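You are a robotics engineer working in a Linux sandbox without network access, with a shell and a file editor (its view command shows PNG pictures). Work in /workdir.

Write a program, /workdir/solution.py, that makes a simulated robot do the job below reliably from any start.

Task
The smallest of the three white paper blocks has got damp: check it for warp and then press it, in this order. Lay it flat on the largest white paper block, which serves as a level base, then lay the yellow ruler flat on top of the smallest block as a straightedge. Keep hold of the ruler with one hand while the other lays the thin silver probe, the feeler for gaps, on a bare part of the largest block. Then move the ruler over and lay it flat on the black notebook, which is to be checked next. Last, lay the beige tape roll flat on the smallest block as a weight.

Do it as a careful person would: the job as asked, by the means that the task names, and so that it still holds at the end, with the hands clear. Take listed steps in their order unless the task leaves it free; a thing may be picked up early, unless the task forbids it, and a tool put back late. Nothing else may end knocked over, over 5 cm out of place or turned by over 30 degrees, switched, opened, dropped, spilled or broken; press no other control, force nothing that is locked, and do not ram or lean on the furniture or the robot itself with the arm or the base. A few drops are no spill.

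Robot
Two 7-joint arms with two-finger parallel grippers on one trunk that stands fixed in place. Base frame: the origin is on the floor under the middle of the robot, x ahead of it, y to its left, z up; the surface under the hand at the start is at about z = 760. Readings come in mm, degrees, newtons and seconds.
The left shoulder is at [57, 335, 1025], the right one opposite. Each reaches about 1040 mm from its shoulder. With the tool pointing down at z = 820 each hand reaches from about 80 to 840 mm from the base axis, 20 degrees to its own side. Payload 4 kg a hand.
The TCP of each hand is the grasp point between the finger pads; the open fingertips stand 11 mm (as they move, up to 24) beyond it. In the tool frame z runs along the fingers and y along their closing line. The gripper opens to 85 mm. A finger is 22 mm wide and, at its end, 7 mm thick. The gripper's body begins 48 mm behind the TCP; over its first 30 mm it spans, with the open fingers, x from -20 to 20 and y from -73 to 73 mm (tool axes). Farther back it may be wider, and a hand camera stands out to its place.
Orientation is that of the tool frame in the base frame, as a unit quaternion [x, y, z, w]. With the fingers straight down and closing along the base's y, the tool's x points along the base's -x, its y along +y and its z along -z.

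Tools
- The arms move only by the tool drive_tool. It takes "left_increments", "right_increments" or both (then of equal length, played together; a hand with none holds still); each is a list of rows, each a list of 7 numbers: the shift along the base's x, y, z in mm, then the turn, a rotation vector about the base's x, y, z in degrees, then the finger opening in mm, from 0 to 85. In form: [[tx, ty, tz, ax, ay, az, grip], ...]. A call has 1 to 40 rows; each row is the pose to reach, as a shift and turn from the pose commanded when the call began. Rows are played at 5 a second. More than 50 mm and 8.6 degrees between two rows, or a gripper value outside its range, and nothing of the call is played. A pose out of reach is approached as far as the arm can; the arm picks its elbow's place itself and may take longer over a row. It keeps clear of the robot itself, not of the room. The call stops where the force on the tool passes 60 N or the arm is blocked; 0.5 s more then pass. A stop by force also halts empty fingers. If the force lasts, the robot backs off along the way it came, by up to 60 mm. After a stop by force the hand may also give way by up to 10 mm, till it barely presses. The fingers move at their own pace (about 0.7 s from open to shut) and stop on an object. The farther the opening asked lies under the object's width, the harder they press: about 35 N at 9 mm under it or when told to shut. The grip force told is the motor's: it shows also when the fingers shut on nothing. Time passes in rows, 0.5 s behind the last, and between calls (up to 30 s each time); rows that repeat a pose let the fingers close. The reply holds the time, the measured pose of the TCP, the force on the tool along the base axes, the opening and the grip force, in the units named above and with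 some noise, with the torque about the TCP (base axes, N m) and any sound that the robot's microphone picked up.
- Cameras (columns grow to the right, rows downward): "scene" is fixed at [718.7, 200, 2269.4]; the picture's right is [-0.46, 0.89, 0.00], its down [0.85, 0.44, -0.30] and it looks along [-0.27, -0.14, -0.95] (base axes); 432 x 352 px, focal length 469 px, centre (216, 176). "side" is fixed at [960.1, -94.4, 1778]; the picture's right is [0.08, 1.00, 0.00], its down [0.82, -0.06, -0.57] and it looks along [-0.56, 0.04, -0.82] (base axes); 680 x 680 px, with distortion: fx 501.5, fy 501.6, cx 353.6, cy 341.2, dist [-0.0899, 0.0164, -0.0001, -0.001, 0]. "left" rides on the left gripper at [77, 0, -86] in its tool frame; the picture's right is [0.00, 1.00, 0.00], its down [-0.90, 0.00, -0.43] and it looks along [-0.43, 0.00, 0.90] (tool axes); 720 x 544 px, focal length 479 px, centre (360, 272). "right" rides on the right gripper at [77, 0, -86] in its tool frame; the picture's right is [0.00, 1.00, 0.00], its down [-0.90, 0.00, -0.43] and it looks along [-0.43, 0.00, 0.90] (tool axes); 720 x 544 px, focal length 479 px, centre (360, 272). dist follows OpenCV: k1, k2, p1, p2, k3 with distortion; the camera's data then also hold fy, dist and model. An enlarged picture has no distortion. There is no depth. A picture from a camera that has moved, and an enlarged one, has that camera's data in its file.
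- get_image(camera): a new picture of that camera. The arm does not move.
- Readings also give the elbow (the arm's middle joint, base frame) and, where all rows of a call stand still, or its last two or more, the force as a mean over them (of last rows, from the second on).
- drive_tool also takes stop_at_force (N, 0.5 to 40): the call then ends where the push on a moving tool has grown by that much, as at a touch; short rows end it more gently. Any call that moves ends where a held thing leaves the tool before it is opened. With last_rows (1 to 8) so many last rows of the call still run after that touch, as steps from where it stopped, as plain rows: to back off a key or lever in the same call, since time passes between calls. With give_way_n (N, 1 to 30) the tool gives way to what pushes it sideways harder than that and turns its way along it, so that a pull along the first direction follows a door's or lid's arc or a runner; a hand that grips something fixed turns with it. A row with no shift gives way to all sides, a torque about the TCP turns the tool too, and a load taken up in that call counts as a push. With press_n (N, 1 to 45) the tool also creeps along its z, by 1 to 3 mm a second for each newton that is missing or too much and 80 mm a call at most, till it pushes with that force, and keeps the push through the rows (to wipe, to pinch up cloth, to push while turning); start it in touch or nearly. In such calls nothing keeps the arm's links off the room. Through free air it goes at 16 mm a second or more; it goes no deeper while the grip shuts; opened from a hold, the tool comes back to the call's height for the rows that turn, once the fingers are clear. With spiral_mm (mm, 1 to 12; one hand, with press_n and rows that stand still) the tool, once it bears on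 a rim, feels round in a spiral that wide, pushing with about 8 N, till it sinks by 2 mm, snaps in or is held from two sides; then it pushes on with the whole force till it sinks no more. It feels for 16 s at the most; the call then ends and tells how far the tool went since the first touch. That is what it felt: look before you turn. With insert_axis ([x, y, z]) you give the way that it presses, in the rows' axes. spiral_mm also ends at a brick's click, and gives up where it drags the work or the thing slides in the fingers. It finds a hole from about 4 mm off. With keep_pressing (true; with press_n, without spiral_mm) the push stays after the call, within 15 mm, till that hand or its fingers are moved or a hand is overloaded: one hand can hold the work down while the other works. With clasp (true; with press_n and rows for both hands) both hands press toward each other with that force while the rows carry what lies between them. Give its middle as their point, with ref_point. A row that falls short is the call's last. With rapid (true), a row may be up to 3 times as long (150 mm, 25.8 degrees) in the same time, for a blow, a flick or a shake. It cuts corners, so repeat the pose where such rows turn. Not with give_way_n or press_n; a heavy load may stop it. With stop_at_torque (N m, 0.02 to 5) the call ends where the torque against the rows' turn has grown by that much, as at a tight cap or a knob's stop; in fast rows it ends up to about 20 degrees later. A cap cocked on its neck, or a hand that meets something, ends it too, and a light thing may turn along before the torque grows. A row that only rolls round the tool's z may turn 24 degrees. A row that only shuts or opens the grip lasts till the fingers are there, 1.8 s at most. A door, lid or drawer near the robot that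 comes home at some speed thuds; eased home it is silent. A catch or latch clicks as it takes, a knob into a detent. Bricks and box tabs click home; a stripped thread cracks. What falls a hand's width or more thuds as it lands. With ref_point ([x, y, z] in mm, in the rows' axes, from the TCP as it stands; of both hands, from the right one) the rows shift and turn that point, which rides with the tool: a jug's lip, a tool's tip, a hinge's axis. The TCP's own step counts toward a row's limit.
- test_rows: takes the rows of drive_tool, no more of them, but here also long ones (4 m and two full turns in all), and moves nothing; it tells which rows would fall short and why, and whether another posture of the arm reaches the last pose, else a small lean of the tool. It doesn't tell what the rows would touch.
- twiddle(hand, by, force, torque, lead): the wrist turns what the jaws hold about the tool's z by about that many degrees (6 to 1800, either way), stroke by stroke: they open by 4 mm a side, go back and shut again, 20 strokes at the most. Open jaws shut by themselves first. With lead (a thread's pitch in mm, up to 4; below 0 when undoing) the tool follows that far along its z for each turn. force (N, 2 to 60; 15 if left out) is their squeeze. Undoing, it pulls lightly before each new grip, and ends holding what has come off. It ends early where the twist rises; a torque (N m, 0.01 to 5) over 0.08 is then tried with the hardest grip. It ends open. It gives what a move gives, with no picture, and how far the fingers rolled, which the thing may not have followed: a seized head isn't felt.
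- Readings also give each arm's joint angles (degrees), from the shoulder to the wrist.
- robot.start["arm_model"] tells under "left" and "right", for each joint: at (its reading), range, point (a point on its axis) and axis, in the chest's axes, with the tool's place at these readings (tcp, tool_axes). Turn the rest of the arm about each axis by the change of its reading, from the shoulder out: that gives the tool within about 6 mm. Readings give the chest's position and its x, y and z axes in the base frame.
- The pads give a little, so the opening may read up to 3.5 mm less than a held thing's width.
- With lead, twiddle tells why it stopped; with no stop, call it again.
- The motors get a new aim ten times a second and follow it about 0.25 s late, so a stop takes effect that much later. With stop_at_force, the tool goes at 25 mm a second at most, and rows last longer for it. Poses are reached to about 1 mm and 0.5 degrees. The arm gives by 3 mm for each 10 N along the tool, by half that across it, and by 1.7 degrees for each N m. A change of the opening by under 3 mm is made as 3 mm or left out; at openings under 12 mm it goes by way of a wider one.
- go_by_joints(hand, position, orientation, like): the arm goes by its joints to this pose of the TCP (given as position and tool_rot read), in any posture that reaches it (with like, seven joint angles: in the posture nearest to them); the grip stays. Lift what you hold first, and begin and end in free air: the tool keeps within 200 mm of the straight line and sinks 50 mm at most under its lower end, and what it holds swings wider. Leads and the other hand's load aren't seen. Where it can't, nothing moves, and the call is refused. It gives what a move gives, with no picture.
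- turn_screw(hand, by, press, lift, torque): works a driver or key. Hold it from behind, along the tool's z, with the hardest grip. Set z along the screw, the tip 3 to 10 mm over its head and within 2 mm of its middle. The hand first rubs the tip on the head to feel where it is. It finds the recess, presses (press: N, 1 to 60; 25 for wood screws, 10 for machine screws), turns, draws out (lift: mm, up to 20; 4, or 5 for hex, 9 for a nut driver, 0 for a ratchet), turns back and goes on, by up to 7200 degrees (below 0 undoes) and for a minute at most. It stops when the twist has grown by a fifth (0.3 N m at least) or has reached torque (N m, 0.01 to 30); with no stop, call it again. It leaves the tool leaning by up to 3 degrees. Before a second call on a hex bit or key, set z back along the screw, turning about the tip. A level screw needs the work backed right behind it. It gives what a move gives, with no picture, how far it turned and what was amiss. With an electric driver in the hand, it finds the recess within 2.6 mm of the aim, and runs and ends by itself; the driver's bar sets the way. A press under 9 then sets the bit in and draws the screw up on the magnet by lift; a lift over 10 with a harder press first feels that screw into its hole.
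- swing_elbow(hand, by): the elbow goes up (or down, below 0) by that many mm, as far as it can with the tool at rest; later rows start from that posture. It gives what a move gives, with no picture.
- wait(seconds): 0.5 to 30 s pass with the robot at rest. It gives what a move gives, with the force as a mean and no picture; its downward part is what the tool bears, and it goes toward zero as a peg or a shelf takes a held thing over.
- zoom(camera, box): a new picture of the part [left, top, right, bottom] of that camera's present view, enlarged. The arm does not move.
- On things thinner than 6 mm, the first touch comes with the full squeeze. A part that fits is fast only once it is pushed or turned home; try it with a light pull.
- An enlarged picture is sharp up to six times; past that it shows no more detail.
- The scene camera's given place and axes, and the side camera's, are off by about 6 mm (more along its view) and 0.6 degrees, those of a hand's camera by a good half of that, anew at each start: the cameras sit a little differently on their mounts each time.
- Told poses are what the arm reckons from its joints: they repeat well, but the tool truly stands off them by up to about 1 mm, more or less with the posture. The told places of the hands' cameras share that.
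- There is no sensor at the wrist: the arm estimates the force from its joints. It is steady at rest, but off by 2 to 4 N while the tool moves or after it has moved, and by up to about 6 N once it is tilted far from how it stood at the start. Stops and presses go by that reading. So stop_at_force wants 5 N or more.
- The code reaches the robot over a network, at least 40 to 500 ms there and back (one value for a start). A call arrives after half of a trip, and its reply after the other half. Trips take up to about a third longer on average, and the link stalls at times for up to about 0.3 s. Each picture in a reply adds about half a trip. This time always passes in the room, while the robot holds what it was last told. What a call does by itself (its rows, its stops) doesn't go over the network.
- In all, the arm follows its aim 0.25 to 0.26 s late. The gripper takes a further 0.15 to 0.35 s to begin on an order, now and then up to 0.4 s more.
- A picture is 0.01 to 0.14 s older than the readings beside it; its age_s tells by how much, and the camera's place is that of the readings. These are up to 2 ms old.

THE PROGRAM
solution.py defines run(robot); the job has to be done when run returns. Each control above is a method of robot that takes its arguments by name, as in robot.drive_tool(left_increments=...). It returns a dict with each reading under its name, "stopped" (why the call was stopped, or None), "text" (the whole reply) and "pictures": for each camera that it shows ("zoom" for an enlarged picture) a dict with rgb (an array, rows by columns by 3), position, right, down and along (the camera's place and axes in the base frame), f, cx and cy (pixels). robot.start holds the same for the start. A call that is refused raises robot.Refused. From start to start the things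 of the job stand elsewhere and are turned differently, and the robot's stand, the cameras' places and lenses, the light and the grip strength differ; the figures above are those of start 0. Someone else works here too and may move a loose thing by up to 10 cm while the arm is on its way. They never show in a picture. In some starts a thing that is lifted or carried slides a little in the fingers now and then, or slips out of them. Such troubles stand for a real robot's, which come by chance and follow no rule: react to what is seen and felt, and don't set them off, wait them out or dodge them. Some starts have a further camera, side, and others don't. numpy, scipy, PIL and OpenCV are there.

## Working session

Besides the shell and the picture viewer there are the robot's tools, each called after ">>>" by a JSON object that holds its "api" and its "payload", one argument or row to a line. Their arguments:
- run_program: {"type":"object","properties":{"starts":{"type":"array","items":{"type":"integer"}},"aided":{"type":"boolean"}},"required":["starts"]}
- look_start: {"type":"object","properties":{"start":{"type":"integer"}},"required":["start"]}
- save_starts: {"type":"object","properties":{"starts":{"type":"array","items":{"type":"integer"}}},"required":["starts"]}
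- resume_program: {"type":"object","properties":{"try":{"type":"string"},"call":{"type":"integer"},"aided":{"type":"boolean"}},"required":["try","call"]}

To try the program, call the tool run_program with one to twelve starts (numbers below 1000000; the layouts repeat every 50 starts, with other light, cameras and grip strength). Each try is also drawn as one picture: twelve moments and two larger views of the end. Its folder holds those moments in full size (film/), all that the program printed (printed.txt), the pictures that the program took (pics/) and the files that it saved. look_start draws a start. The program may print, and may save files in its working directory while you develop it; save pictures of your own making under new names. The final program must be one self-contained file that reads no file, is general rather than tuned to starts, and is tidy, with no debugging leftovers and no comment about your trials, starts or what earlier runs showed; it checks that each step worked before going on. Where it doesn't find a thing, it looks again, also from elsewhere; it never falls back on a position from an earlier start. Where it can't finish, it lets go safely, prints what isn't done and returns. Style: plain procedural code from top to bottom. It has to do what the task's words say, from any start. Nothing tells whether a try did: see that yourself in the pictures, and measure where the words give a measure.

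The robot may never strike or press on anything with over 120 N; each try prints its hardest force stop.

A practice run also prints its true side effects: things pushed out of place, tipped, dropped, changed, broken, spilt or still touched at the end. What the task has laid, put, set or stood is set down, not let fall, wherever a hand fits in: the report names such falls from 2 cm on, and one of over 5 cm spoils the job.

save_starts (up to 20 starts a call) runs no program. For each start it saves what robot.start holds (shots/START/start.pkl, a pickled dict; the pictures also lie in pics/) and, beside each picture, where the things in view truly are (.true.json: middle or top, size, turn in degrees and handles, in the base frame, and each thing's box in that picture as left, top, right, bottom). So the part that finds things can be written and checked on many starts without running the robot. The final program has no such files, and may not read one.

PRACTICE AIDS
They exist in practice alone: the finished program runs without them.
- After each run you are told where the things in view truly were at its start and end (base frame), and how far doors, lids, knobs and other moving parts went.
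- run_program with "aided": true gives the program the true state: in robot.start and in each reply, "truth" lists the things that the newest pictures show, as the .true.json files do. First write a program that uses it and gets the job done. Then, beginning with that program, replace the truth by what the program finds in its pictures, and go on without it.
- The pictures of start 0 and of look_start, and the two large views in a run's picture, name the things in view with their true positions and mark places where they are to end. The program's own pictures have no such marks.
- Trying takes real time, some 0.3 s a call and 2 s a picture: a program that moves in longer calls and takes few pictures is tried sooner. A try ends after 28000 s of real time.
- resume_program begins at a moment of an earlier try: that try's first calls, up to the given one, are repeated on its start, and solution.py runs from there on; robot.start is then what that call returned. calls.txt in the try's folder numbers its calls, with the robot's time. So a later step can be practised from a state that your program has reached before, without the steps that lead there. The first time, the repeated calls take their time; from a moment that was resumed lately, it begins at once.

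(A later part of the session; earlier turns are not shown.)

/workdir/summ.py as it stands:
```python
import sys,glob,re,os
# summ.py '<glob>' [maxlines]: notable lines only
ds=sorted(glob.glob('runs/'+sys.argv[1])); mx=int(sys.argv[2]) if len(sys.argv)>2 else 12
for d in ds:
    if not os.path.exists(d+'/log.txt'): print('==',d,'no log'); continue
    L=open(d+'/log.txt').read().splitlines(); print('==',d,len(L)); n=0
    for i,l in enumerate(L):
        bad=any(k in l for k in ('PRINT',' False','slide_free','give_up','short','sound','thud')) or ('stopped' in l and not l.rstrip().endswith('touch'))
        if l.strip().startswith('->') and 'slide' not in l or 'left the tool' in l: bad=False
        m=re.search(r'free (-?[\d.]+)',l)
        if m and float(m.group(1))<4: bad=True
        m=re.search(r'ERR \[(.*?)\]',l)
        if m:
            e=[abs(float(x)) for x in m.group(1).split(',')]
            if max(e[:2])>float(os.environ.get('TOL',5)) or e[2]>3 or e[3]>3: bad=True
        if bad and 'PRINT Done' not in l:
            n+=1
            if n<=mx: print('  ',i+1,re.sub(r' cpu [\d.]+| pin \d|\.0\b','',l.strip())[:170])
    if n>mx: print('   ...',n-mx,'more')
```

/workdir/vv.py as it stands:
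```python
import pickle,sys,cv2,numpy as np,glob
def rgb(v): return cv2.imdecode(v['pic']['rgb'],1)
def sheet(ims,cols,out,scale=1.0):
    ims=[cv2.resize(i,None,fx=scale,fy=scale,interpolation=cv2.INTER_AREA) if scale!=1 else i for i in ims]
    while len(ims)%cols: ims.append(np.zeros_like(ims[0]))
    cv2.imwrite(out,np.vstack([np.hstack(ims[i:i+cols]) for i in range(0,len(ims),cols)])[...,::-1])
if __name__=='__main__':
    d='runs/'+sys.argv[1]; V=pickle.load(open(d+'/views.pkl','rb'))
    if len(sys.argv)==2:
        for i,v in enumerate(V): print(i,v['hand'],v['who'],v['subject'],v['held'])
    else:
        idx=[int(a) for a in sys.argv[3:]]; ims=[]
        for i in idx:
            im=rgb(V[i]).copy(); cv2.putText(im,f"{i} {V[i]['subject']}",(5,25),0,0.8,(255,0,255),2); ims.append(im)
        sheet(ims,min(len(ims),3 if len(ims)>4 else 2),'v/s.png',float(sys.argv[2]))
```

>>> {"api": "run_program", "payload": {
  "starts": [101,102,103,104,105,106,107,108,109,110],
  "aided": true
}}

```text
start 101: the program ran to its end; ended at 320 s after 153 calls; force stops 0; side effects: none; picture: runs/019_start101/film.png
truly, at the start (base frame, mm): postcard block middle [525.0, -261.0, 765.0], turned -171.0 degrees; large paper block middle [434.0, 43.0, 765.0], turned -103.0 degrees; ruler middle [560.0, 350.0, 761.0], turned -90.0 degrees; stirring probe middle [573.0, -99.0, 764.0], turned 93.0 degrees; notebook middle [439.0, 411.0, 766.0], turned -171.0 degrees; masking tape middle [539.0, -467.0, 772.0], turned -114.0 degrees; burnt sienna tube middle [678.0, -238.0, 768.0], turned -94.0 degrees; cerulean blue tube middle [684.0, -275.0, 768.0], turned -87.0 degrees; fine marker middle [684.0, -347.0, 765.0], turned -96.0 degrees; burnt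 sienna tube cap middle [715.0, -240.0, 770.0], turned -94.0 degrees; quinacridone gold half pan middle [698.0, 210.0, 765.0], turned 12.0 degrees; cerulean blue tube cap middle [721.0, -273.0, 770.0], turned -87.0 degrees; palette tin middle [680.0, -120.0, 767.0], turned -90.0 degrees; quinacridone burnt orange half pan middle [714.0, 225.0, 765.0], turned -56.0 degrees; naphthol red half pan middle [708.0, 180.0, 765.0], turned -92.0 degrees; arylide yellow deep half pan middle [717.0, 266.0, 765.0], turned 4.0 degrees
truly, at the end (base frame, mm): postcard block middle [444.0, 92.0, 775.0], turned 169.0 degrees; large paper block middle [434.0, 43.0, 765.0], turned -103.0 degrees; ruler middle [437.0, 411.0, 774.0], turned -81.0 degrees; stirring probe middle [409.0, -54.0, 773.0], turned 167.0 degrees; notebook middle [439.0, 411.0, 766.0], turned -171.0 degrees; masking tape middle [442.0, 91.0, 792.0], turned -113.0 degrees; watercolor block middle [695.0, 450.0, 765.0], turned -87.0 degrees; sponge middle [665.0, 605.0, 776.0]; fine marker middle [684.0, -347.0, 765.0], turned -96.0 degrees; pencil middle [710.0, -420.0, 764.0], turned 6.0 degrees; cerulean blue tube middle [684.0, -275.0, 768.0], turned -87.0 degrees; marker cap middle [734.0, -352.0, 765.0], turned -96.0 degrees; burnt sienna tube middle [678.0, -238.0, 768.0], turned -94.0 degrees; cerulean blue tube cap middle [721.0, -273.0, 770.0], turned -87.0 degrees; arylide yellow deep half pan middle [717.0, 266.0, 765.0], turned 4.0 degrees; burnt sienna tube cap middle [715.0, -240.0, 770.0], turned -94.0 degrees
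truly, parts that move: palette tin lid turns from 0 (shut) to 182 (open) degrees: 182 at the start, 182 to 182 on the way, 182 at the end; scale tare button slides from 0 (shut) to 2 (open) mm: -0 at the start, -0 to -0 on the way, -0 at the end
The ruler is not in the left hand.
The ruler is not in the left hand.
Done.

start 102: the program ran to its end; ended at 166 s after 97 calls; force stops 0; side effects: none; picture: runs/019_start102/film.png
truly, at the start (base frame, mm): postcard block middle [467.0, -146.0, 765.0], turned 111.0 degrees; large paper block middle [416.0, 145.0, 765.0], turned 174.0 degrees; ruler middle [537.0, 421.0, 761.0], turned -89.0 degrees; stirring probe middle [566.0, -196.0, 764.0], turned 90.0 degrees; notebook middle [399.0, 452.0, 766.0], turned -5.0 degrees; masking tape middle [385.0, -353.0, 772.0], turned 76.0 degrees; burnt sienna tube middle [628.0, -188.0, 768.0], turned -94.0 degrees; cerulean blue tube middle [634.0, -225.0, 768.0], turned -87.0 degrees; fine marker middle [634.0, -297.0, 765.0], turned -96.0 degrees; burnt sienna tube cap middle [665.0, -190.0, 770.0], turned -94.0 degrees; cerulean blue tube cap middle [671.0, -223.0, 770.0], turned -87.0 degrees; palette tin middle [630.0, -70.0, 767.0], turned -90.0 degrees; marker cap middle [684.0, -302.0, 765.0], turned -96.0 degrees; pencil middle [660.0, -370.0, 764.0], turned 6.0 degrees; palette tin lid middle [703.0, -70.0, 766.0], turned to 182.0 degrees (shut 0.0, open 182.0); blank half pan middle [770.0, -198.0, 766.0], turned -60.0 degrees
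truly, at the end (base frame, mm): postcard block middle [460.0, 137.0, 775.0], turned 86.0 degrees; large paper block middle [416.0, 145.0, 765.0], turned 174.0 degrees; ruler middle [402.0, 451.0, 774.0], turned -95.0 degrees; stirring probe middle [318.0, 156.0, 773.0], turned 84.0 degrees; notebook middle [399.0, 452.0, 766.0], turned -5.0 degrees; masking tape middle [460.0, 137.0, 792.0], turned 76.0 degrees; watercolor block middle [645.0, 500.0, 765.0], turned -87.0 degrees; pencil middle [660.0, -370.0, 764.0], turned 6.0 degrees; fine marker middle [634.0, -297.0, 765.0], turned -96.0 degrees; sponge middle [615.0, 655.0, 776.0]; arylide yellow deep half pan middle [667.0, 316.0, 765.0], turned 4.0 degrees; quinacridone gold half pan middle [648.0, 260.0, 765.0], turned 12.0 degrees; quinacridone burnt orange half pan middle [664.0, 275.0, 765.0], turned -56.0 degrees; marker cap middle [684.0, -302.0, 765.0], turned -96.0 degrees; cerulean blue tube middle [634.0, -225.0, 768.0], turned -87.0 degrees; round brush middle [743.0, 501.0, 764.0], turned 91.0 degrees
truly, parts that move: palette tin lid turns from 0 (shut) to 182 (open) degrees: 182 at the start, 182 to 182 on the way, 182 at the end; scale tare button slides from 0 (shut) to 2 (open) mm: -0 at the start, -0 to -0 on the way, -0 at the end
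Done.

start 103: the program ran to its end; ended at 214 s after 121 calls; force stops 0; side effects: none; picture: runs/019_start103/film.png
truly, at the start (base frame, mm): postcard block middle [575.0, -175.0, 765.0], turned -170.0 degrees; large paper block middle [523.0, 128.0, 765.0], turned 155.0 degrees; ruler middle [527.0, 438.0, 761.0], turned -142.0 degrees; stirring probe middle [643.0, -356.0, 764.0], turned 89.0 degrees; notebook middle [481.0, 647.0, 766.0], turned -87.0 degrees; masking tape middle [496.0, -342.0, 772.0], turned -32.0 degrees; burnt sienna tube middle [728.0, -188.0, 768.0], turned -94.0 degrees; cerulean blue tube middle [734.0, -225.0, 768.0], turned -87.0 degrees; fine marker middle [734.0, -297.0, 765.0], turned -96.0 degrees; burnt sienna tube cap middle [765.0, -190.0, 770.0], turned -94.0 degrees; palette tin middle [730.0, -70.0, 767.0], turned -90.0 degrees; cerulean blue tube cap middle [771.0, -223.0, 770.0], turned -87.0 degrees; marker cap middle [784.0, -302.0, 765.0], turned -96.0 degrees; pencil middle [760.0, -370.0, 764.0], turned 6.0 degrees; quinacridone gold half pan middle [748.0, 260.0, 765.0], turned 12.0 degrees; palette tin lid middle [803.0, -70.0, 766.0], turned to 182.0 degrees (shut 0.0, open 182.0)
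truly, at the end (base frame, mm): postcard block middle [484.0, 141.0, 775.0], turned 156.0 degrees; large paper block middle [523.0, 128.0, 765.0], turned 155.0 degrees; ruler middle [481.0, 645.0, 774.0], turned 3.0 degrees; stirring probe middle [614.0, 85.0, 773.0], turned 65.0 degrees; notebook middle [481.0, 647.0, 766.0], turned -87.0 degrees; masking tape middle [484.0, 141.0, 792.0], turned -27.0 degrees; watercolor block middle [745.0, 500.0, 765.0], turned -87.0 degrees; pencil middle [760.0, -370.0, 764.0], turned 6.0 degrees; fine marker middle [734.0, -297.0, 765.0], turned -96.0 degrees; sponge middle [715.0, 655.0, 776.0]; arylide yellow deep half pan middle [767.0, 316.0, 765.0], turned 4.0 degrees; quinacridone gold half pan middle [748.0, 260.0, 765.0], turned 12.0 degrees; quinacridone burnt orange half pan middle [764.0, 275.0, 765.0], turned -56.0 degrees; cerulean blue tube middle [734.0, -225.0, 768.0], turned -87.0 degrees; marker cap middle [784.0, -302.0, 765.0], turned -96.0 degrees; quinacridone red half pan middle [767.0, 249.0, 765.0], turned -98.0 degrees
truly, parts that move: palette tin lid turns from 0 (shut) to 182 (open) degrees: 182 at the start, 182 to 182 on the way, 182 at the end; scale tare button slides from 0 (shut) to 2 (open) mm: -0 at the start, -0 to -0 on the way, -0 at the end
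Done.

start 104: the program ran to its end; ended at 198 s after 119 calls; force stops 0; side effects: none; picture: runs/019_start104/film.png
truly, at the start (base frame, mm): postcard block middle [508.0, -185.0, 765.0], turned -166.0 degrees; large paper block middle [530.0, 50.0, 765.0], turned -90.0 degrees; ruler middle [610.0, 350.0, 761.0], turned -90.0 degrees; stirring probe middle [654.0, -239.0, 764.0], turned -81.0 degrees; notebook middle [490.0, 370.0, 766.0], turned 0.0 degrees; masking tape middle [521.0, -464.0, 772.0], turned -143.0 degrees; quinacridone gold half pan middle [748.0, 210.0, 765.0], turned 12.0 degrees; burnt sienna tube middle [728.0, -238.0, 768.0], turned -94.0 degrees; naphthol red half pan middle [758.0, 180.0, 765.0], turned -92.0 degrees; alizarin crimson half pan middle [758.0, 159.0, 765.0], turned -91.0 degrees; ultramarine blue half pan middle [757.0, 132.0, 765.0], turned -84.0 degrees; quinacridone gold tube middle [734.0, 56.0, 766.0], turned 3.0 degrees; quinacridone burnt orange half pan middle [764.0, 225.0, 765.0], turned -56.0 degrees; quinacridone red half pan middle [767.0, 199.0, 765.0], turned -98.0 degrees; french ultramarine half pan middle [753.0, 108.0, 765.0], turned -84.0 degrees; cerulean blue tube middle [734.0, -275.0, 768.0], turned -87.0 degrees
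truly, at the end (base frame, mm): postcard block middle [525.0, 96.0, 775.0], turned 178.0 degrees; large paper block middle [530.0, 50.0, 765.0], turned -90.0 degrees; ruler middle [492.0, 370.0, 774.0], turned -90.0 degrees; stirring probe middle [530.0, -49.0, 773.0], turned 0.0 degrees; notebook middle [491.0, 370.0, 766.0], turned 0.0 degrees; masking tape middle [525.0, 94.0, 792.0], turned -143.0 degrees; sponge middle [715.0, 605.0, 776.0]; watercolor block middle [745.0, 450.0, 765.0], turned -87.0 degrees; fine marker middle [734.0, -347.0, 765.0], turned -96.0 degrees; pencil middle [760.0, -420.0, 764.0], turned 6.0 degrees; cerulean blue tube middle [734.0, -275.0, 768.0], turned -87.0 degrees; burnt sienna tube middle [728.0, -238.0, 768.0], turned -94.0 degrees; marker cap middle [784.0, -352.0, 765.0], turned -96.0 degrees; cerulean blue tube cap middle [771.0, -273.0, 770.0], turned -87.0 degrees; arylide yellow deep half pan middle [767.0, 266.0, 765.0], turned 4.0 degrees; burnt sienna tube cap middle [765.0, -240.0, 770.0], turned -94.0 degrees
truly, parts that move: palette tin lid turns from 0 (shut) to 182 (open) degrees: 182 at the start, 182 to 182 on the way, 182 at the end; scale tare button slides from 0 (shut) to 2 (open) mm: -0 at the start, -0 to -0 on the way, -0 at the end
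The ruler is not in the left hand.
The ruler is not in the left hand.
Done.

start 105: the program ran to its end; ended at 179 s after 98 calls; force stops 0; side effects: none; picture: runs/019_start105/film.png
truly, at the start (base frame, mm): postcard block middle [432.0, -184.0, 765.0], turned 32.0 degrees; large paper block middle [493.0, 96.0, 765.0], turned 179.0 degrees; ruler middle [560.0, 350.0, 761.0], turned -90.0 degrees; stirring probe middle [572.0, -196.0, 764.0], turned 86.0 degrees; notebook middle [426.0, 353.0, 766.0], turned 179.0 degrees; masking tape middle [524.0, -362.0, 772.0], turned 101.0 degrees; quinacridone gold half pan middle [698.0, 210.0, 765.0], turned 12.0 degrees; burnt sienna tube middle [678.0, -238.0, 768.0], turned -94.0 degrees; naphthol red half pan middle [708.0, 180.0, 765.0], turned -92.0 degrees; alizarin crimson half pan middle [708.0, 159.0, 765.0], turned -91.0 degrees; palette tin middle [680.0, -120.0, 767.0], turned -90.0 degrees; ultramarine blue half pan middle [707.0, 132.0, 765.0], turned -84.0 degrees; quinacridone red half pan middle [716.0, 200.0, 765.0], turned -98.0 degrees; quinacridone burnt orange half pan middle [714.0, 225.0, 765.0], turned -55.0 degrees; french ultramarine half pan middle [703.0, 108.0, 765.0], turned -84.0 degrees; cerulean blue tube middle [684.0, -275.0, 768.0], turned -87.0 degrees
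truly, at the end (base frame, mm): postcard block middle [525.0, 91.0, 775.0], turned -1.0 degrees; large paper block middle [493.0, 96.0, 765.0], turned 179.0 degrees; ruler middle [423.0, 355.0, 774.0], turned -91.0 degrees; stirring probe middle [395.0, 102.0, 773.0], turned 90.0 degrees; notebook middle [426.0, 353.0, 766.0], turned 179.0 degrees; masking tape middle [526.0, 91.0, 792.0], turned 101.0 degrees; watercolor block middle [695.0, 450.0, 765.0], turned -87.0 degrees; sponge middle [665.0, 605.0, 776.0]; fine marker middle [684.0, -347.0, 765.0], turned -96.0 degrees; pencil middle [710.0, -420.0, 764.0], turned 6.0 degrees; cerulean blue tube middle [684.0, -275.0, 768.0], turned -87.0 degrees; marker cap middle [734.0, -351.0, 765.0], turned -96.0 degrees; burnt sienna tube middle [678.0, -238.0, 768.0], turned -94.0 degrees; cerulean blue tube cap middle [721.0, -273.0, 770.0], turned -87.0 degrees; arylide yellow deep half pan middle [717.0, 267.0, 765.0], turned 4.0 degrees; burnt sienna tube cap middle [715.0, -240.0, 770.0], turned -94.0 degrees
truly, parts that move: palette tin lid turns from 0 (shut) to 182 (open) degrees: 182 at the start, 182 to 182 on the way, 182 at the end
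Done.

start 106: the program ran to its end; ended at 186 s after 111 calls; force stops 0; side effects: none; picture: runs/019_start106/film.png
truly, at the start (base frame, mm): postcard block middle [432.0, -255.0, 765.0], turned 60.0 degrees; large paper block middle [440.0, -5.0, 765.0], turned 88.0 degrees; ruler middle [560.0, 300.0, 761.0], turned -90.0 degrees; stirring probe middle [609.0, -277.0, 764.0], turned -79.0 degrees; notebook middle [457.0, 409.0, 766.0], turned 3.0 degrees; masking tape middle [435.0, -476.0, 772.0], turned -89.0 degrees; quinacridone gold half pan middle [698.0, 160.0, 765.0], turned 12.0 degrees; naphthol red half pan middle [708.0, 130.0, 765.0], turned -92.0 degrees; quinacridone burnt orange half pan middle [714.0, 175.0, 765.0], turned -56.0 degrees; quinacridone red half pan middle [717.0, 149.0, 765.0], turned -98.0 degrees; alizarin crimson half pan middle [708.0, 109.0, 765.0], turned -91.0 degrees; arylide yellow deep half pan middle [717.0, 216.0, 765.0], turned 4.0 degrees; ultramarine blue half pan middle [707.0, 82.0, 765.0], turned -84.0 degrees; french ultramarine half pan middle [703.0, 58.0, 765.0], turned -84.0 degrees; burnt sienna tube middle [678.0, -288.0, 768.0], turned -94.0 degrees; palette tin middle [680.0, -170.0, 767.0], turned -90.0 degrees
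truly, at the end (base frame, mm): postcard block middle [444.0, 37.0, 775.0], turned 86.0 degrees; large paper block middle [440.0, -5.0, 765.0], turned 88.0 degrees; ruler middle [460.0, 405.0, 774.0], turned -87.0 degrees; stirring probe middle [436.0, -103.0, 773.0], turned -2.0 degrees; notebook middle [457.0, 409.0, 766.0], turned 3.0 degrees; masking tape middle [442.0, 36.0, 792.0], turned -88.0 degrees; sponge middle [665.0, 555.0, 776.0]; fine marker middle [684.0, -397.0, 765.0], turned -96.0 degrees; watercolor block middle [695.0, 400.0, 765.0], turned -87.0 degrees; pencil middle [710.0, -470.0, 764.0], turned 6.0 degrees; cerulean blue tube middle [684.0, -325.0, 768.0], turned -87.0 degrees; burnt sienna tube middle [678.0, -288.0, 768.0], turned -94.0 degrees; marker cap middle [734.0, -402.0, 765.0], turned -96.0 degrees; cerulean blue tube cap middle [721.0, -323.0, 770.0], turned -87.0 degrees; burnt sienna tube cap middle [715.0, -290.0, 770.0], turned -94.0 degrees; round brush middle [793.0, 401.0, 764.0], turned 91.0 degrees
truly, parts that move: palette tin lid turns from 0 (shut) to 182 (open) degrees: 182 at the start, 182 to 182 on the way, 182 at the end
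Done.

start 107: the program ran to its end; ended at 178 s after 98 calls; force stops 0; side effects: none; picture: runs/019_start107/film.png
truly, at the start (base frame, mm): postcard block middle [405.0, -248.0, 765.0], turned -104.0 degrees; large paper block middle [410.0, 17.0, 765.0], turned 171.0 degrees; ruler middle [523.0, 389.0, 761.0], turned 83.0 degrees; stirring probe middle [510.0, -200.0, 764.0], turned -90.0 degrees; notebook middle [365.0, 363.0, 766.0], turned -7.0 degrees; masking tape middle [369.0, -428.0, 772.0], turned -83.0 degrees; burnt sienna tube middle [628.0, -238.0, 768.0], turned -94.0 degrees; cerulean blue tube middle [634.0, -275.0, 768.0], turned -87.0 degrees; burnt sienna tube cap middle [665.0, -240.0, 770.0], turned -94.0 degrees; cerulean blue tube cap middle [671.0, -273.0, 770.0], turned -87.0 degrees; fine marker middle [634.0, -347.0, 765.0], turned -96.0 degrees; palette tin middle [630.0, -120.0, 767.0], turned -90.0 degrees; marker cap middle [684.0, -352.0, 765.0], turned -96.0 degrees; palette tin lid middle [703.0, -120.0, 766.0], turned to 182.0 degrees (shut 0.0, open 182.0); pencil middle [660.0, -420.0, 764.0], turned 6.0 degrees; blank half pan middle [770.0, -248.0, 766.0], turned -60.0 degrees
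truly, at the end (base frame, mm): postcard block middle [461.0, 6.0, 775.0], turned -98.0 degrees; large paper block middle [410.0, 17.0, 765.0], turned 171.0 degrees; ruler middle [369.0, 363.0, 774.0], turned 83.0 degrees; stirring probe middle [312.0, 34.0, 773.0], turned -100.0 degrees; notebook middle [365.0, 363.0, 766.0], turned -7.0 degrees; masking tape middle [460.0, 5.0, 792.0], turned -82.0 degrees; watercolor block middle [645.0, 450.0, 765.0], turned -87.0 degrees; sponge middle [615.0, 605.0, 776.0]; fine marker middle [634.0, -347.0, 765.0], turned -96.0 degrees; pencil middle [660.0, -420.0, 764.0], turned 6.0 degrees; cerulean blue tube middle [634.0, -275.0, 768.0], turned -87.0 degrees; marker cap middle [684.0, -352.0, 765.0], turned -96.0 degrees; burnt sienna tube middle [628.0, -238.0, 768.0], turned -94.0 degrees; cerulean blue tube cap middle [671.0, -273.0, 770.0], turned -87.0 degrees; arylide yellow deep half pan middle [667.0, 266.0, 765.0], turned 4.0 degrees; round brush middle [743.0, 451.0, 764.0], turned 91.0 degrees
truly, parts that move: palette tin lid turns from 0 (shut) to 182 (open) degrees: 182 at the start, 182 to 182 on the way, 182 at the end
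Done.

start 108: the program ran to its end; ended at 229 s after 144 calls; force stops 0; side effects: none; picture: runs/019_start108/film.png
truly, at the start (base frame, mm): postcard block middle [542.0, -320.0, 765.0], turned -81.0 degrees; large paper block middle [500.0, -77.0, 765.0], turned 80.0 degrees; ruler middle [610.0, 300.0, 761.0], turned -90.0 degrees; stirring probe middle [581.0, -427.0, 764.0], turned -180.0 degrees; notebook middle [482.0, 294.0, 766.0], turned -176.0 degrees; masking tape middle [509.0, -547.0, 772.0], turned 176.0 degrees; quinacridone gold tube middle [734.0, 6.0, 766.0], turned 3.0 degrees; french ultramarine half pan middle [753.0, 58.0, 765.0], turned -84.0 degrees; ultramarine blue half pan middle [757.0, 82.0, 765.0], turned -84.0 degrees; quinacridone gold half pan middle [748.0, 160.0, 765.0], turned 12.0 degrees; alizarin crimson half pan middle [758.0, 109.0, 765.0], turned -91.0 degrees; naphthol red half pan middle [758.0, 130.0, 765.0], turned -92.0 degrees; sap green half pan middle [755.0, 38.0, 765.0], turned -92.0 degrees; leaf green half pan middle [755.0, 15.0, 765.0], turned -88.0 degrees; quinacridone red half pan middle [767.0, 149.0, 765.0], turned -98.0 degrees; quinacridone burnt orange half pan middle [764.0, 175.0, 765.0], turned -56.0 degrees
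truly, at the end (base frame, mm): postcard block middle [506.0, -43.0, 775.0], turned -100.0 degrees; large paper block middle [500.0, -77.0, 765.0], turned 80.0 degrees; ruler middle [475.0, 298.0, 774.0], turned -87.0 degrees; stirring probe middle [476.0, -174.0, 773.0], turned 170.0 degrees; notebook middle [482.0, 294.0, 766.0], turned -176.0 degrees; masking tape middle [506.0, -44.0, 792.0], turned 177.0 degrees; sponge middle [715.0, 555.0, 776.0]; fine marker middle [734.0, -397.0, 765.0], turned -96.0 degrees; watercolor block middle [745.0, 400.0, 765.0], turned -87.0 degrees; pencil middle [760.0, -470.0, 764.0], turned 6.0 degrees; cerulean blue tube middle [734.0, -325.0, 768.0], turned -87.0 degrees; burnt sienna tube middle [728.0, -288.0, 768.0], turned -94.0 degrees; marker cap middle [784.0, -402.0, 765.0], turned -96.0 degrees
truly, parts that move: palette tin lid turns from 0 (shut) to 182 (open) degrees: 182 at the start, 182 to 182 on the way, 182 at the end; scale tare button slides from 0 (shut) to 2 (open) mm: -0 at the start, -0 to -0 on the way, -0 at the end
The small block is not under the ruler as it should be.
The notebook is not under the ruler as it should be.
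Done.

start 109: the program ran to its end; ended at 171 s after 97 calls; force stops 0; side effects: none; picture: runs/019_start109/film.png
truly, at the start (base frame, mm): postcard block middle [426.0, -179.0, 765.0], turned 99.0 degrees; large paper block middle [461.0, 29.0, 765.0], turned -3.0 degrees; ruler middle [495.0, 280.0, 761.0], turned 174.0 degrees; stirring probe middle [510.0, -358.0, 764.0], turned 4.0 degrees; notebook middle [419.0, 459.0, 766.0], turned -9.0 degrees; masking tape middle [516.0, -516.0, 772.0], turned -34.0 degrees; quinacridone gold tube middle [684.0, 56.0, 766.0], turned 3.0 degrees; french ultramarine half pan middle [703.0, 108.0, 765.0], turned -84.0 degrees; ultramarine blue half pan middle [707.0, 132.0, 765.0], turned -84.0 degrees; alizarin crimson half pan middle [708.0, 159.0, 765.0], turned -91.0 degrees; sap green half pan middle [705.0, 88.0, 765.0], turned -92.0 degrees; quinacridone gold half pan middle [698.0, 210.0, 765.0], turned 12.0 degrees; naphthol red half pan middle [708.0, 180.0, 765.0], turned -92.0 degrees; leaf green half pan middle [705.0, 65.0, 765.0], turned -88.0 degrees; quinacridone red half pan middle [717.0, 199.0, 765.0], turned -98.0 degrees; quinacridone burnt orange half pan middle [714.0, 225.0, 765.0], turned -56.0 degrees
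truly, at the end (base frame, mm): postcard block middle [509.0, 25.0, 775.0], turned 89.0 degrees; large paper block middle [461.0, 29.0, 765.0], turned -3.0 degrees; ruler middle [422.0, 457.0, 774.0], turned -99.0 degrees; stirring probe middle [362.0, 33.0, 773.0], turned -92.0 degrees; notebook middle [419.0, 459.0, 766.0], turned -9.0 degrees; masking tape middle [508.0, 24.0, 792.0], turned -33.0 degrees; watercolor block middle [695.0, 450.0, 765.0], turned -87.0 degrees; sponge middle [665.0, 605.0, 776.0]; fine marker middle [684.0, -347.0, 765.0], turned -96.0 degrees; pencil middle [710.0, -420.0, 764.0], turned 6.0 degrees; cerulean blue tube middle [684.0, -275.0, 768.0], turned -87.0 degrees; marker cap middle [734.0, -352.0, 765.0], turned -96.0 degrees; burnt sienna tube middle [678.0, -238.0, 768.0], turned -94.0 degrees; cerulean blue tube cap middle [721.0, -273.0, 770.0], turned -87.0 degrees; arylide yellow deep half pan middle [717.0, 266.0, 765.0], turned 4.0 degrees; burnt sienna tube cap middle [715.0, -240.0, 770.0], turned -94.0 degrees
truly, parts that move: palette tin lid turns from 0 (shut) to 182 (open) degrees: 182 at the start, 182 to 182 on the way, 182 at the end; scale tare button slides from 0 (shut) to 2 (open) mm: -0 at the start, -0 to -0 on the way, -0 at the end
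Done.

start 110: the program ran to its end; ended at 189 s after 110 calls; force stops 0; side effects: none; picture: runs/019_start110/film.png
truly, at the start (base frame, mm): postcard block middle [425.0, -283.0, 765.0], turned 64.0 degrees; large paper block middle [480.0, 100.0, 765.0], turned -90.0 degrees; ruler middle [560.0, 400.0, 761.0], turned -90.0 degrees; stirring probe middle [604.0, 31.0, 764.0], turned -105.0 degrees; notebook middle [435.0, 436.0, 766.0], turned -2.0 degrees; masking tape middle [411.0, -469.0, 772.0], turned 18.0 degrees; burnt sienna tube middle [678.0, -188.0, 768.0], turned -94.0 degrees; palette tin middle [680.0, -70.0, 767.0], turned -90.0 degrees; cerulean blue tube middle [684.0, -225.0, 768.0], turned -87.0 degrees; burnt sienna tube cap middle [715.0, -190.0, 770.0], turned -94.0 degrees; cerulean blue tube cap middle [721.0, -223.0, 770.0], turned -87.0 degrees; fine marker middle [684.0, -297.0, 765.0], turned -96.0 degrees; palette tin lid middle [753.0, -70.0, 766.0], turned to 182.0 degrees (shut 0.0, open 182.0); quinacridone gold half pan middle [698.0, 260.0, 765.0], turned 12.0 degrees; naphthol red half pan middle [708.0, 230.0, 765.0], turned -92.0 degrees; quinacridone burnt orange half pan middle [714.0, 275.0, 765.0], turned -56.0 degrees
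truly, at the end (base frame, mm): postcard block middle [479.0, 143.0, 775.0], turned 87.0 degrees; large paper block middle [480.0, 100.0, 765.0], turned -90.0 degrees; ruler middle [437.0, 436.0, 774.0], turned -92.0 degrees; stirring probe middle [478.0, 0.0, 773.0], turned 0.0 degrees; notebook middle [435.0, 436.0, 766.0], turned -2.0 degrees; masking tape middle [479.0, 141.0, 792.0], turned 19.0 degrees; watercolor block middle [695.0, 500.0, 765.0], turned -87.0 degrees; pencil middle [710.0, -370.0, 764.0], turned 6.0 degrees; fine marker middle [684.0, -297.0, 765.0], turned -96.0 degrees; sponge middle [665.0, 655.0, 776.0]; arylide yellow deep half pan middle [717.0, 316.0, 765.0], turned 4.0 degrees; quinacridone gold half pan middle [698.0, 260.0, 765.0], turned 12.0 degrees; quinacridone burnt orange half pan middle [714.0, 275.0, 765.0], turned -56.0 degrees; cerulean blue tube middle [684.0, -225.0, 768.0], turned -87.0 degrees; marker cap middle [734.0, -302.0, 765.0], turned -96.0 degrees; quinacridone red half pan middle [717.0, 249.0, 765.0], turned -98.0 degrees
truly, parts that move: palette tin lid turns from 0 (shut) to 182 (open) degrees: 182 at the start, 182 to 182 on the way, 182 at the end; scale tare button slides from 0 (shut) to 2 (open) mm: -0 at the start, -0 to -0 on the way, -0 at the end
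Done.
```

```bash
cd /workdir && python3 summ.py '019_*' 14
```

```text
== runs/019_start101 301
   29 confirm small block False [523.2, -260.4, 9.4, 760] ERR [77.2, -61.4, -2.6, 0] seen 0.80 agree 0.20 worst 0.08 at [521, -259, 11, 760]
   91 slide_free left ruler
   92 50 t116.9 slide_free |l [560.2, 348.5, 848.6] y-0 F[-1.4, -0.4, -4.8] g0 j147
   97 54 t126.8 slide_free |l [576.4, 348.7, 786.4] y-0 F[-4.1, 2.1, 7.6] g0 j145
   99 55 t128.8 slide_free |l [575.6, 348.3, 843.7] y-0 F[0.3, 0.5, -3.4] g0 j148
   100 -> slide_free True
   157 PRINT The ruler is not in the left hand.
   164 slide_free left ruler
   165 86 t184.6 slide_free |l [441.3, 166.3, 848.7] y84 F[-1.5, 1.1, -0.9] g0 j48
   171 91 t195.2 slide_free |l [444.7, 188.8, 795.5] y84 F[-0.8, -1, 5] g0 j47
   173 92 t196.9 slide_free |l [443.9, 189.9, 846.7] y84 F[-2.7, -0.1, -2.3] g0 j51
   175 -> slide_free True
   180 slide_free left ruler
   181 95 t205.9 slide_free |l [444.1, 183.1, 848.6] y84 F[-2.3, -1.2, -2.3] g0 j51
   ... 5 more
== runs/019_start102 184
== runs/019_start103 220
   20 recognise probe False None ERR None seen 0.64 agree 0.98 worst 0.97 at [843, 541, 269, 760]
   25 recognise probe False None ERR None seen 1.00 agree 0.88 worst 0.00 at [842, 506, 271, 760]
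   28 recognise probe False None ERR None seen 1.00 agree 0.88 worst 0.00 at [843, 531, 270, 760]
   29 recognise probe False None ERR None seen 1.00 agree 0.87 worst 0.00 at [842, 509, 271, 760]
   32 recognise probe False None ERR None seen 1.00 agree 0.88 worst 0.00 at [842, 542, 269, 760]
   33 recognise probe False None ERR None seen 1.00 agree 0.86 worst 0.00 at [842, 543, 269, 760]
   36 recognise probe False None ERR None seen 0.96 agree 0.88 worst 0.00 at [843, 503, 271, 760]
   37 recognise probe False None ERR None seen 1.00 agree 0.86 worst 0.00 at [842, 522, 271, 760]
== runs/019_start104 233
   74 grip ruler mid [-0.  -1.5] turn 0 open 42 free 3
   126 PRINT The ruler is not in the left hand.
   150 PRINT The ruler is not in the left hand.
== runs/019_start105 185
== runs/019_start106 209
   34 confirm small block False [431.6, -254.8, 60.5, 760] ERR [-67.4, 38.2, 0.5, 0] seen 0.41 agree 0.16 worst 0.13 at [425, -255, 62, 760]
== runs/019_start107 187
== runs/019_start108 277
   24 grip small block mid [0. 0.] turn 0 open None free 3
   71 confirm probe True [609.4, -425.9, 180.8, 760] ERR [6.4, 1.1, 0.8, -0.4] seen 0.43 agree 1.00 worst 1.00 at [609, -426, 181, 760]
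   102 confirm small block False [506.2, -41.5, 79.8, 770] ERR [1.2, 1.5, -0.2, 0] seen 0.43 agree 0.74 worst 0.00 at [507, -41, 79, 770]
   103 PRINT The small block is not under the ruler as it should be.
   170 confirm probe True [503.6, -182.1, -192.3, 770] ERR [5.9, -4.3, -2.3, 0.6] seen 0.50 agree 0.99 worst 0.99 at [504, -182, -192, 770]
   180 confirm notebook False [481.6, 291, 93.3, 760] ERR [-0.4, -3, -0.7, 0] seen 0.27 agree 0.47 worst 0.00 at [486, 291, 94, 760]
   181 PRINT The notebook is not under the ruler as it should be.
   186 recognise notebook False [481.6, 291, 93.3, 760] ERR [-0.4, -3, -0.7, 0] seen 0.05 agree 1.00 worst 1.00 at [439, 291, 94, 760]
   190 recognise notebook False [481.6, 291, 93.3, 760] ERR [-0.4, -3, -0.7, 0] seen 0.12 agree 1.00 worst 1.00 at [479, 294, 93, 760]
   194 recognise notebook False [481.6, 291, 93.3, 760] ERR [-0.4, -3, -0.7, 0] seen 0.12 agree 1.00 worst 1.00 at [479, 294, 93, 760]
   198 recognise notebook False [481.6, 291, 93.3, 760] ERR [-0.4, -3, -0.7, 0] seen 0.21 agree 1.00 worst 1.00 at [479, 296, 94, 760]
   202 recognise notebook False [481.6, 291, 93.3, 760] ERR [-0.4, -3, -0.7, 0] seen 0.27 agree 1.00 worst 1.00 at [479, 296, 93, 760]
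   206 recognise notebook False [481.6, 291, 93.3, 760] ERR [-0.4, -3, -0.7, 0] seen 0.27 agree 1.00 worst 1.00 at [479, 296, 93, 760]
   210 recognise notebook True [476.5, 295.7, 93.4, 760] ERR [-5.5, 1.7, -0.6, 0] seen 0.53 agree 0.79 worst 0.00 at [476, 296, 93, 760]
   ... 3 more
== runs/019_start109 184
   146 confirm probe True [363.3, 47.6, -92.8, 770] ERR [0.5, -7.4, -0.8, 0.6] seen 1.00 agree 0.91 worst 0.50 at [363, 48, -93, 770]
== runs/019_start110 207
   34 confirm small block False [423.8, -283.1, 63.8, 760] ERR [-62.2, 25.9, -2.2, 0] seen 0.41 agree 0.32 worst 0.06 at [419, -284, 62, 760]
```

```bash
cd /workdir && sed -n 1,62p runs/019_start103/log.txt | cut -c1-190; grep -n "mounts\|ERR" runs/019_start108/log.txt | cut -c1-170 | head -30
```

```text
survey
    1 t1.4 survey |l [379.5, 149.5, 1130.7] y-10 F[-0.7, -0.8, -0.6] g85.1 j141 |r [380.2, -149.7, 1129.7] y10 F[0.4, -2.1, 0.3] g85.1 j146 
    view 0 left survey None
    view 1 right survey None
    4 t3.6 survey |l [470.2, 149.9, 899.0] y30 F[0.3, 0.3, -0.3] g85.1 j100 |r [470.0, -150.1, 899.7] y-30 F[-2.7, -1.2, 0.4] g85.1 j103 
    view 2 left survey None
    view 3 right survey None
    7 t6.5 survey |l [479.9, 190.8, 1130.4] y90 F[-0.1, -0.6, 0.7] g85.1 j61 |r [479.6, -189.8, 1131.6] y-90 F[-0.6, -0.7, 0.6] g85.1 j63 
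    view 4 left survey None
    view 5 right survey None
    10 t9.4 survey |l [379.9, 520.9, 1129.9] y25 F[0.8, 0.0, 0.8] g85.1 j161 |r [380.5, -520.6, 1129.5] y-25 F[-1.1, -0.1, 1.6] g85.1 j165 
    view 6 left survey None
    view 7 right survey None
calibrate
   mounts [-1.2  0.2  4.4  0.1 -0.3  0.3] [ 0.6 -1.7  5.2  0.1  0.  -0.2] cpu 3.8
   recognise large block True [521.7, 129.3, 154.9, 760.0] ERR [-1.3, 1.3, -0.1, 0.0] cpu 2.2 seen 1.00 agree 0.99 worst 0.98 pin 1 at [522.0, 129.0, 155.0, 760.0]
   recognise small block True [575.0, -174.1, 10.5, 760.0] ERR [-0.0, 0.9, 0.5, 0.0] cpu 1.2 seen 1.00 agree 0.98 worst 0.93 pin 1 at [575.0, -174.0, 10.0, 760.0]
   recognise notebook True [480.9, 646.0, 2.8, 760.0] ERR [-0.1, -1.0, -0.2, 0.0] cpu 1.8 seen 1.00 agree 0.98 worst 0.95 pin 1 at [481.0, 646.0, 3.0, 760.0]
   recognise ruler True [524.8, 439.2, 37.8, 760.0] ERR [-2.2, 1.2, -0.2, 0.4] cpu 2.1 seen 1.00 agree 0.97 worst 0.72 pin 1 at [525.0, 439.0, 38.0, 760.0]
   recognise probe False None ERR None cpu 5.1 seen 0.64 agree 0.98 worst 0.97 pin 0 at [843.0, 541.0, 269.0, 760.0]
   recognise tape True [496.3, -342.0, 0.0, 760.0] ERR [0.3, 0.0, 0.0, 0.4] cpu 0.9 seen 1.00 agree 0.98 worst 0.97 pin 1 at [496.0, -342.0, 0.0, 760.0]
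find left probe
    13 t29.9 find |l [650.4, 481.2, 1104.2] y25 F[-1.1, 2.3, 1.2] g85.1 j160 
    view 8 left find probe
   recognise probe False None ERR None cpu 1.1 seen 1.00 agree 0.88 worst 0.00 pin 0 at [842.0, 506.0, 271.0, 760.0]
    15 t34.1 find |l [649.3, 450.5, 1103.3] y105 F[1.1, 0.1, -0.8] g85.1 j76 
    view 9 left find probe
   recognise probe False None ERR None cpu 1.1 seen 1.00 agree 0.88 worst 0.00 pin 0 at [843.0, 531.0, 270.0, 760.0]
   recognise probe False None ERR None cpu 1.2 seen 1.00 agree 0.87 worst 0.00 pin 0 at [842.0, 509.0, 271.0, 760.0]
    17 t38.7 find |l [707.4, 515.0, 974.9] y56 F[0.4, 0.5, 3.1] g85.1 j131 
    view 10 left find probe
   recognise probe False None ERR None cpu 1.2 seen 1.00 agree 0.88 worst 0.00 pin 0 at [842.0, 542.0, 269.0, 760.0]
   recognise probe False None ERR None cpu 1.3 seen 1.00 agree 0.86 worst 0.00 pin 0 at [842.0, 543.0, 269.0, 760.0]
    19 t42.9 find |l [716.1, 491.7, 973.0] y24 F[-2.2, -0.5, 1.0] g85.1 j162 
    view 11 left find probe
   recognise probe False None ERR None cpu 1.2 seen 0.96 agree 0.88 worst 0.00 pin 0 at [843.0, 503.0, 271.0, 760.0]
   recognise probe False None ERR None cpu 1.3 seen 1.00 agree 0.86 worst 0.00 pin 0 at [842.0, 522.0, 271.0, 760.0]
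survey
    21 t48.8 survey |l [449.8, 149.1, 1130.9] y-10 F[0.3, 0.9, 0.9] g85.1 j139 |r [450.4, -149.7, 1130.1] y10 F[1.4, -1.2, 1.0] g85.1 j141 
    view 12 left survey probe
    view 13 right survey probe
    24 t50.9 survey |l [539.6, 150.7, 899.5] y30 F[-1.3, -0.4, 0.4] g85.1 j100 |r [538.7, -150.3, 900.0] y-30 F[-0.4, -1.4, -0.2] g85.1 j102 
    view 14 left survey probe
    view 15 right survey probe
    27 t53.6 survey |l [550.0, 189.9, 1130.3] y90 F[-0.3, -0.2, 1.0] g85.1 j60 |r [551.0, -190.2, 1130.3] y-90 F[-0.1, -1.6, 0.8] g85.1 j62 
    view 16 left survey probe
    view 17 right survey probe
    30 t56.6 survey |l [450.8, 520.1, 1129.3] y25 F[-0.4, -0.1, 0.4] g85.1 j160 |r [449.3, -520.7, 1130.0] y-25 F[0.0, -1.6, 1.9] g85.1 j164 
    view 18 left survey probe
    view 19 right survey probe
   recognise probe True [644.1, -376.7, 89.8, 760.0] ERR [1.5, 1.3, 0.8, -0.4] cpu 4.7 seen 1.00 agree 0.93 worst 0.67 pin 0 at [644.0, -377.0, 90.0, 760.0]
    33 t63.4 park |l [439.9, 459.8, 980.3] y45 F[-0.1, -0.5, 2.4] g85.1 j130 
    34 t64.8 park |r [439.6, -459.7, 979.7] y-45 F[1.9, -2.9, 0.9] g85.1 j134 
    35 t65.6 park |l [439.8, 459.8, 979.7] y45 F[-0.6, -0.1, 2.0] g85.1 j131 
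   grip small block mid [-0.  0.] turn 90.0 open None free 53.6
try_clasp
    36 t69.7 try_clasp |l [563.0, -103.9, 851.0] y11 F[-0.9, 0.0, 1.6] g0.0 j110 |r [588.3, -243.3, 850.4] y11 F[-0.6, -3.1, -0.2] g0.0 j162 
    view 20 left still_there small block
    view 21 right still_there small block
   confirm small block True [573.8, -174.0, 10.3, 760.0] ERR [-1.2, 1.0, 0.3, 0.0] cpu 0.1 seen 0.96 agree 1.00 worst 1.00 pin 1 at [574.0, -174.0, 10.0, 760.0]
    39 t71.5 try_clasp |l [561.5, -105.8, 812.7] y10 F[-1.6, -0.4, 2.4] g0.0 j109 |r [586.0, -242.5, 812.5] y11 F[-1.2, -0.7, 1.5] g0.0 j161 
    40 t74.6 try_clasp |l [560.7, -106.3, 786.8] y10 F[-0.6, -0.4, 0.4] g0.0 j108 |r [586.4, -242.4, 786.6] y10 F[0.4, -1.4, 0.8] g0.0 j160 
17:   mounts [-3.7  0.6  5.3  0.1  0.4  0.4] [-0.2 -8.2 -0.6  0.2 -0.2 -0.1] cpu 3.9
18:   recognise large block True [501.7, -76.3, 80.0, 760.0] ERR [1.7, 0.7, 0.0, 0.0] cpu 2.2 seen 1.00 agree 0.92 worst 0.84 pin 1 at [502.0, -76.0, 80.0, 760.0]
19:   recognise small block True [543.5, -319.6, 98.7, 760.0] ERR [1.5, 0.4, -0.3, 0.0] cpu 1.3 seen 1.00 agree 0.98 worst 0.95 pin 1 at [543.0, -320.0, 99.0, 760.0]
20:   recognise notebook True [481.6, 291.0, 93.3, 760.0] ERR [-0.4, -3.0, -0.7, 0.0] cpu 2.0 seen 1.00 agree 0.86 worst 0.72 pin 1 at [482.0, 291.0, 93.0, 760.0]
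21:   recognise ruler True [610.5, 298.7, 89.6, 760.0] ERR [0.5, -1.3, -0.4, 0.4] cpu 2.2 seen 1.00 agree 0.96 worst 0.52 pin 1 at [610.0, 299.0, 90.0, 760.0]
22:   recognise probe True [604.5, -427.3, 180.1, 760.0] ERR [1.5, -0.3, 0.1, -0.4] cpu 5.1 seen 0.86 agree 0.97 worst 0.97 pin 0 at [604.0, -427.0, 180.0, 760.0]
23:   recognise tape True [511.3, -547.1, 0.0, 760.0] ERR [2.3, -0.1, 0.0, 0.4] cpu 0.9 seen 1.00 agree 0.92 worst 0.80 pin 1 at [511.0, -547.0, 0.0, 760.0]
29:   confirm small block True [542.9, -318.1, 98.2, 760.0] ERR [0.9, 1.9, -0.8, 0.0] cpu 0.1 seen 1.00 agree 0.83 worst 0.57 pin 1 at [543.0, -318.0, 98.0, 760.0]
34:   confirm small block True [543.0, -319.8, 98.8, 760.0] ERR [1.0, 0.2, -0.2, 0.0] cpu 0.1 seen 0.39 agree 1.00 worst 1.00 pin 1 at [543.0, -320.0, 99.0, 760.0]
46:   confirm large block True [501.1, -80.0, 79.8, 760.0] ERR [1.1, -3.0, -0.2, 0.0] cpu 0.1 seen 0.08 agree 1.00 worst 1.00 pin 0 at [501.0, -80.0, 80.0, 760.0]
59:   confirm large block True [501.5, -75.4, 80.1, 760.0] ERR [1.5, 1.6, 0.1, 0.0] cpu 0.0 seen 0.97 agree 1.00 worst 0.99 pin 1 at [501.0, -75.0, 80.0, 760.0]
60:   confirm small block True [506.2, -41.5, 79.8, 770.0] ERR [1.2, 1.5, -0.2, 0.0] cpu 0.0 seen 1.00 agree 0.98 worst 0.95 pin 1 at [506.0, -42.0, 80.0, 770.0]
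67:   confirm probe True [607.4, -426.7, 180.3, 760.0] ERR [4.4, 0.3, 0.3, -0.4] cpu 0.1 seen 0.93 agree 0.99 worst 0.99 pin 0 at [607.0, -427.0, 180.0, 760.0]
71:   confirm probe True [609.4, -425.9, 180.8, 760.0] ERR [6.4, 1.1, 0.8, -0.4] cpu 0.3 seen 0.43 agree 1.00 worst 1.00 pin 0 at [609.0, -426.0, 181.0, 760.0]
85:   confirm ruler True [611.3, 297.7, 89.6, 760.0] ERR [1.3, -2.3, -0.4, 0.4] cpu 0.0 seen 0.74 agree 1.00 worst 1.00 pin 1 at [611.0, 298.0, 90.0, 760.0]
89:   confirm ruler True [611.3, 297.7, 89.6, 760.0] ERR [1.3, -2.3, -0.4, 0.4] cpu 0.0 seen 0.19 agree 1.00 worst 1.00 pin 0 at [611.0, 298.0, 90.0, 760.0]
102:   confirm small block False [506.2, -41.5, 79.8, 770.0] ERR [1.2, 1.5, -0.2, 0.0] cpu 0.0 seen 0.43 agree 0.74 worst 0.00 pin 1 at [507.0, -41.0, 79.0, 770.0]
113:   confirm large block True [499.4, -80.4, 79.5, 760.0] ERR [-0.6, -3.4, -0.5, 0.0] cpu 0.0 seen 0.89 agree 0.99 worst 0.97 pin 1 at [499.0, -80.0, 80.0, 760.0]
117:   recognise small block True [505.1, -47.0, 79.2, 770.0] ERR [0.1, -4.0, -0.8, 0.0] cpu 0.3 seen 0.82 agree 1.00 worst 1.00 pin 1 at [505.0, -47.0, 79.0, 770.0]
125:   confirm ruler True [507.5, -34.2, -10.4, 780.0] ERR [-3.5, -1.2, -0.4, 0.4] cpu 0.0 seen 0.51 agree 1.00 worst 1.00 pin 0 at [507.0, -34.0, -10.0, 780.0]
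129:   confirm ruler True [507.4, -34.7, -10.4, 780.0] ERR [-3.6, -1.7, -0.4, 0.4] cpu 0.0 seen 0.18 agree 1.00 worst 1.00 pin 0 at [507.0, -35.0, -10.0, 780.0]
140:   confirm small block True [507.4, -41.8, 79.2, 770.0] ERR [2.4, 1.2, -0.8, 0.0] cpu 0.0 seen 0.32 agree 1.00 worst 1.00 pin 1 at [507.0, -42.0, 79.0, 770.0]
146:   confirm small block True [507.3, -41.1, 79.1, 770.0] ERR [2.3, 1.9, -0.9, 0.0] cpu 0.0 seen 0.28 agree 0.96 worst 0.94 pin 1 at [507.0, -41.0, 79.0, 770.0]
157:   confirm large block True [499.9, -76.9, 80.0, 760.0] ERR [-0.1, 0.1, -0.0, 0.0] cpu 0.0 seen 0.09 agree 1.00 worst 1.00 pin 0 at [500.0, -77.0, 80.0, 760.0]
164:   confirm large block True [500.0, -76.7, 80.0, 760.0] ERR [-0.0, 0.3, 0.0, 0.0] cpu 0.0 seen 0.08 agree 1.00 worst 1.00 pin 0 at [500.0, -77.0, 80.0, 760.0]
170:   confirm probe True [503.6, -182.1, -192.3, 770.0] ERR [5.9, -4.3, -2.3, 0.6] cpu 0.2 seen 0.50 agree 0.99 worst 0.99 pin 0 at [504.0, -182.0, -192.0, 770.0]
180:   confirm notebook False [481.6, 291.0, 93.3, 760.0] ERR [-0.4, -3.0, -0.7, 0.0] cpu 0.1 seen 0.27 agree 0.47 worst 0.00 pin 0 at [486.0, 291.0, 94.0, 760.0]
186:   recognise notebook False [481.6, 291.0, 93.3, 760.0] ERR [-0.4, -3.0, -0.7, 0.0] cpu 0.2 seen 0.05 agree 1.00 worst 1.00 pin 0 at [439.0, 291.0, 94.0, 760.0]
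190:   recognise notebook False [481.6, 291.0, 93.3, 760.0] ERR [-0.4, -3.0, -0.7, 0.0] cpu 0.3 seen 0.12 agree 1.00 worst 1.00 pin 0 at [479.0, 294.0, 93.0, 760.0]
194:   recognise notebook False [481.6, 291.0, 93.3, 760.0] ERR [-0.4, -3.0, -0.7, 0.0] cpu 0.4 seen 0.12 agree 1.00 worst 1.00 pin 0 at [479.0, 294.0, 93.0, 760.0]
```

```bash
cd /workdir && export OMP_NUM_THREADS=1 && timeout 100 python3 vv.py 019_start103 0.55 1 3 5 7 8 9
```

```text
(no output)
```

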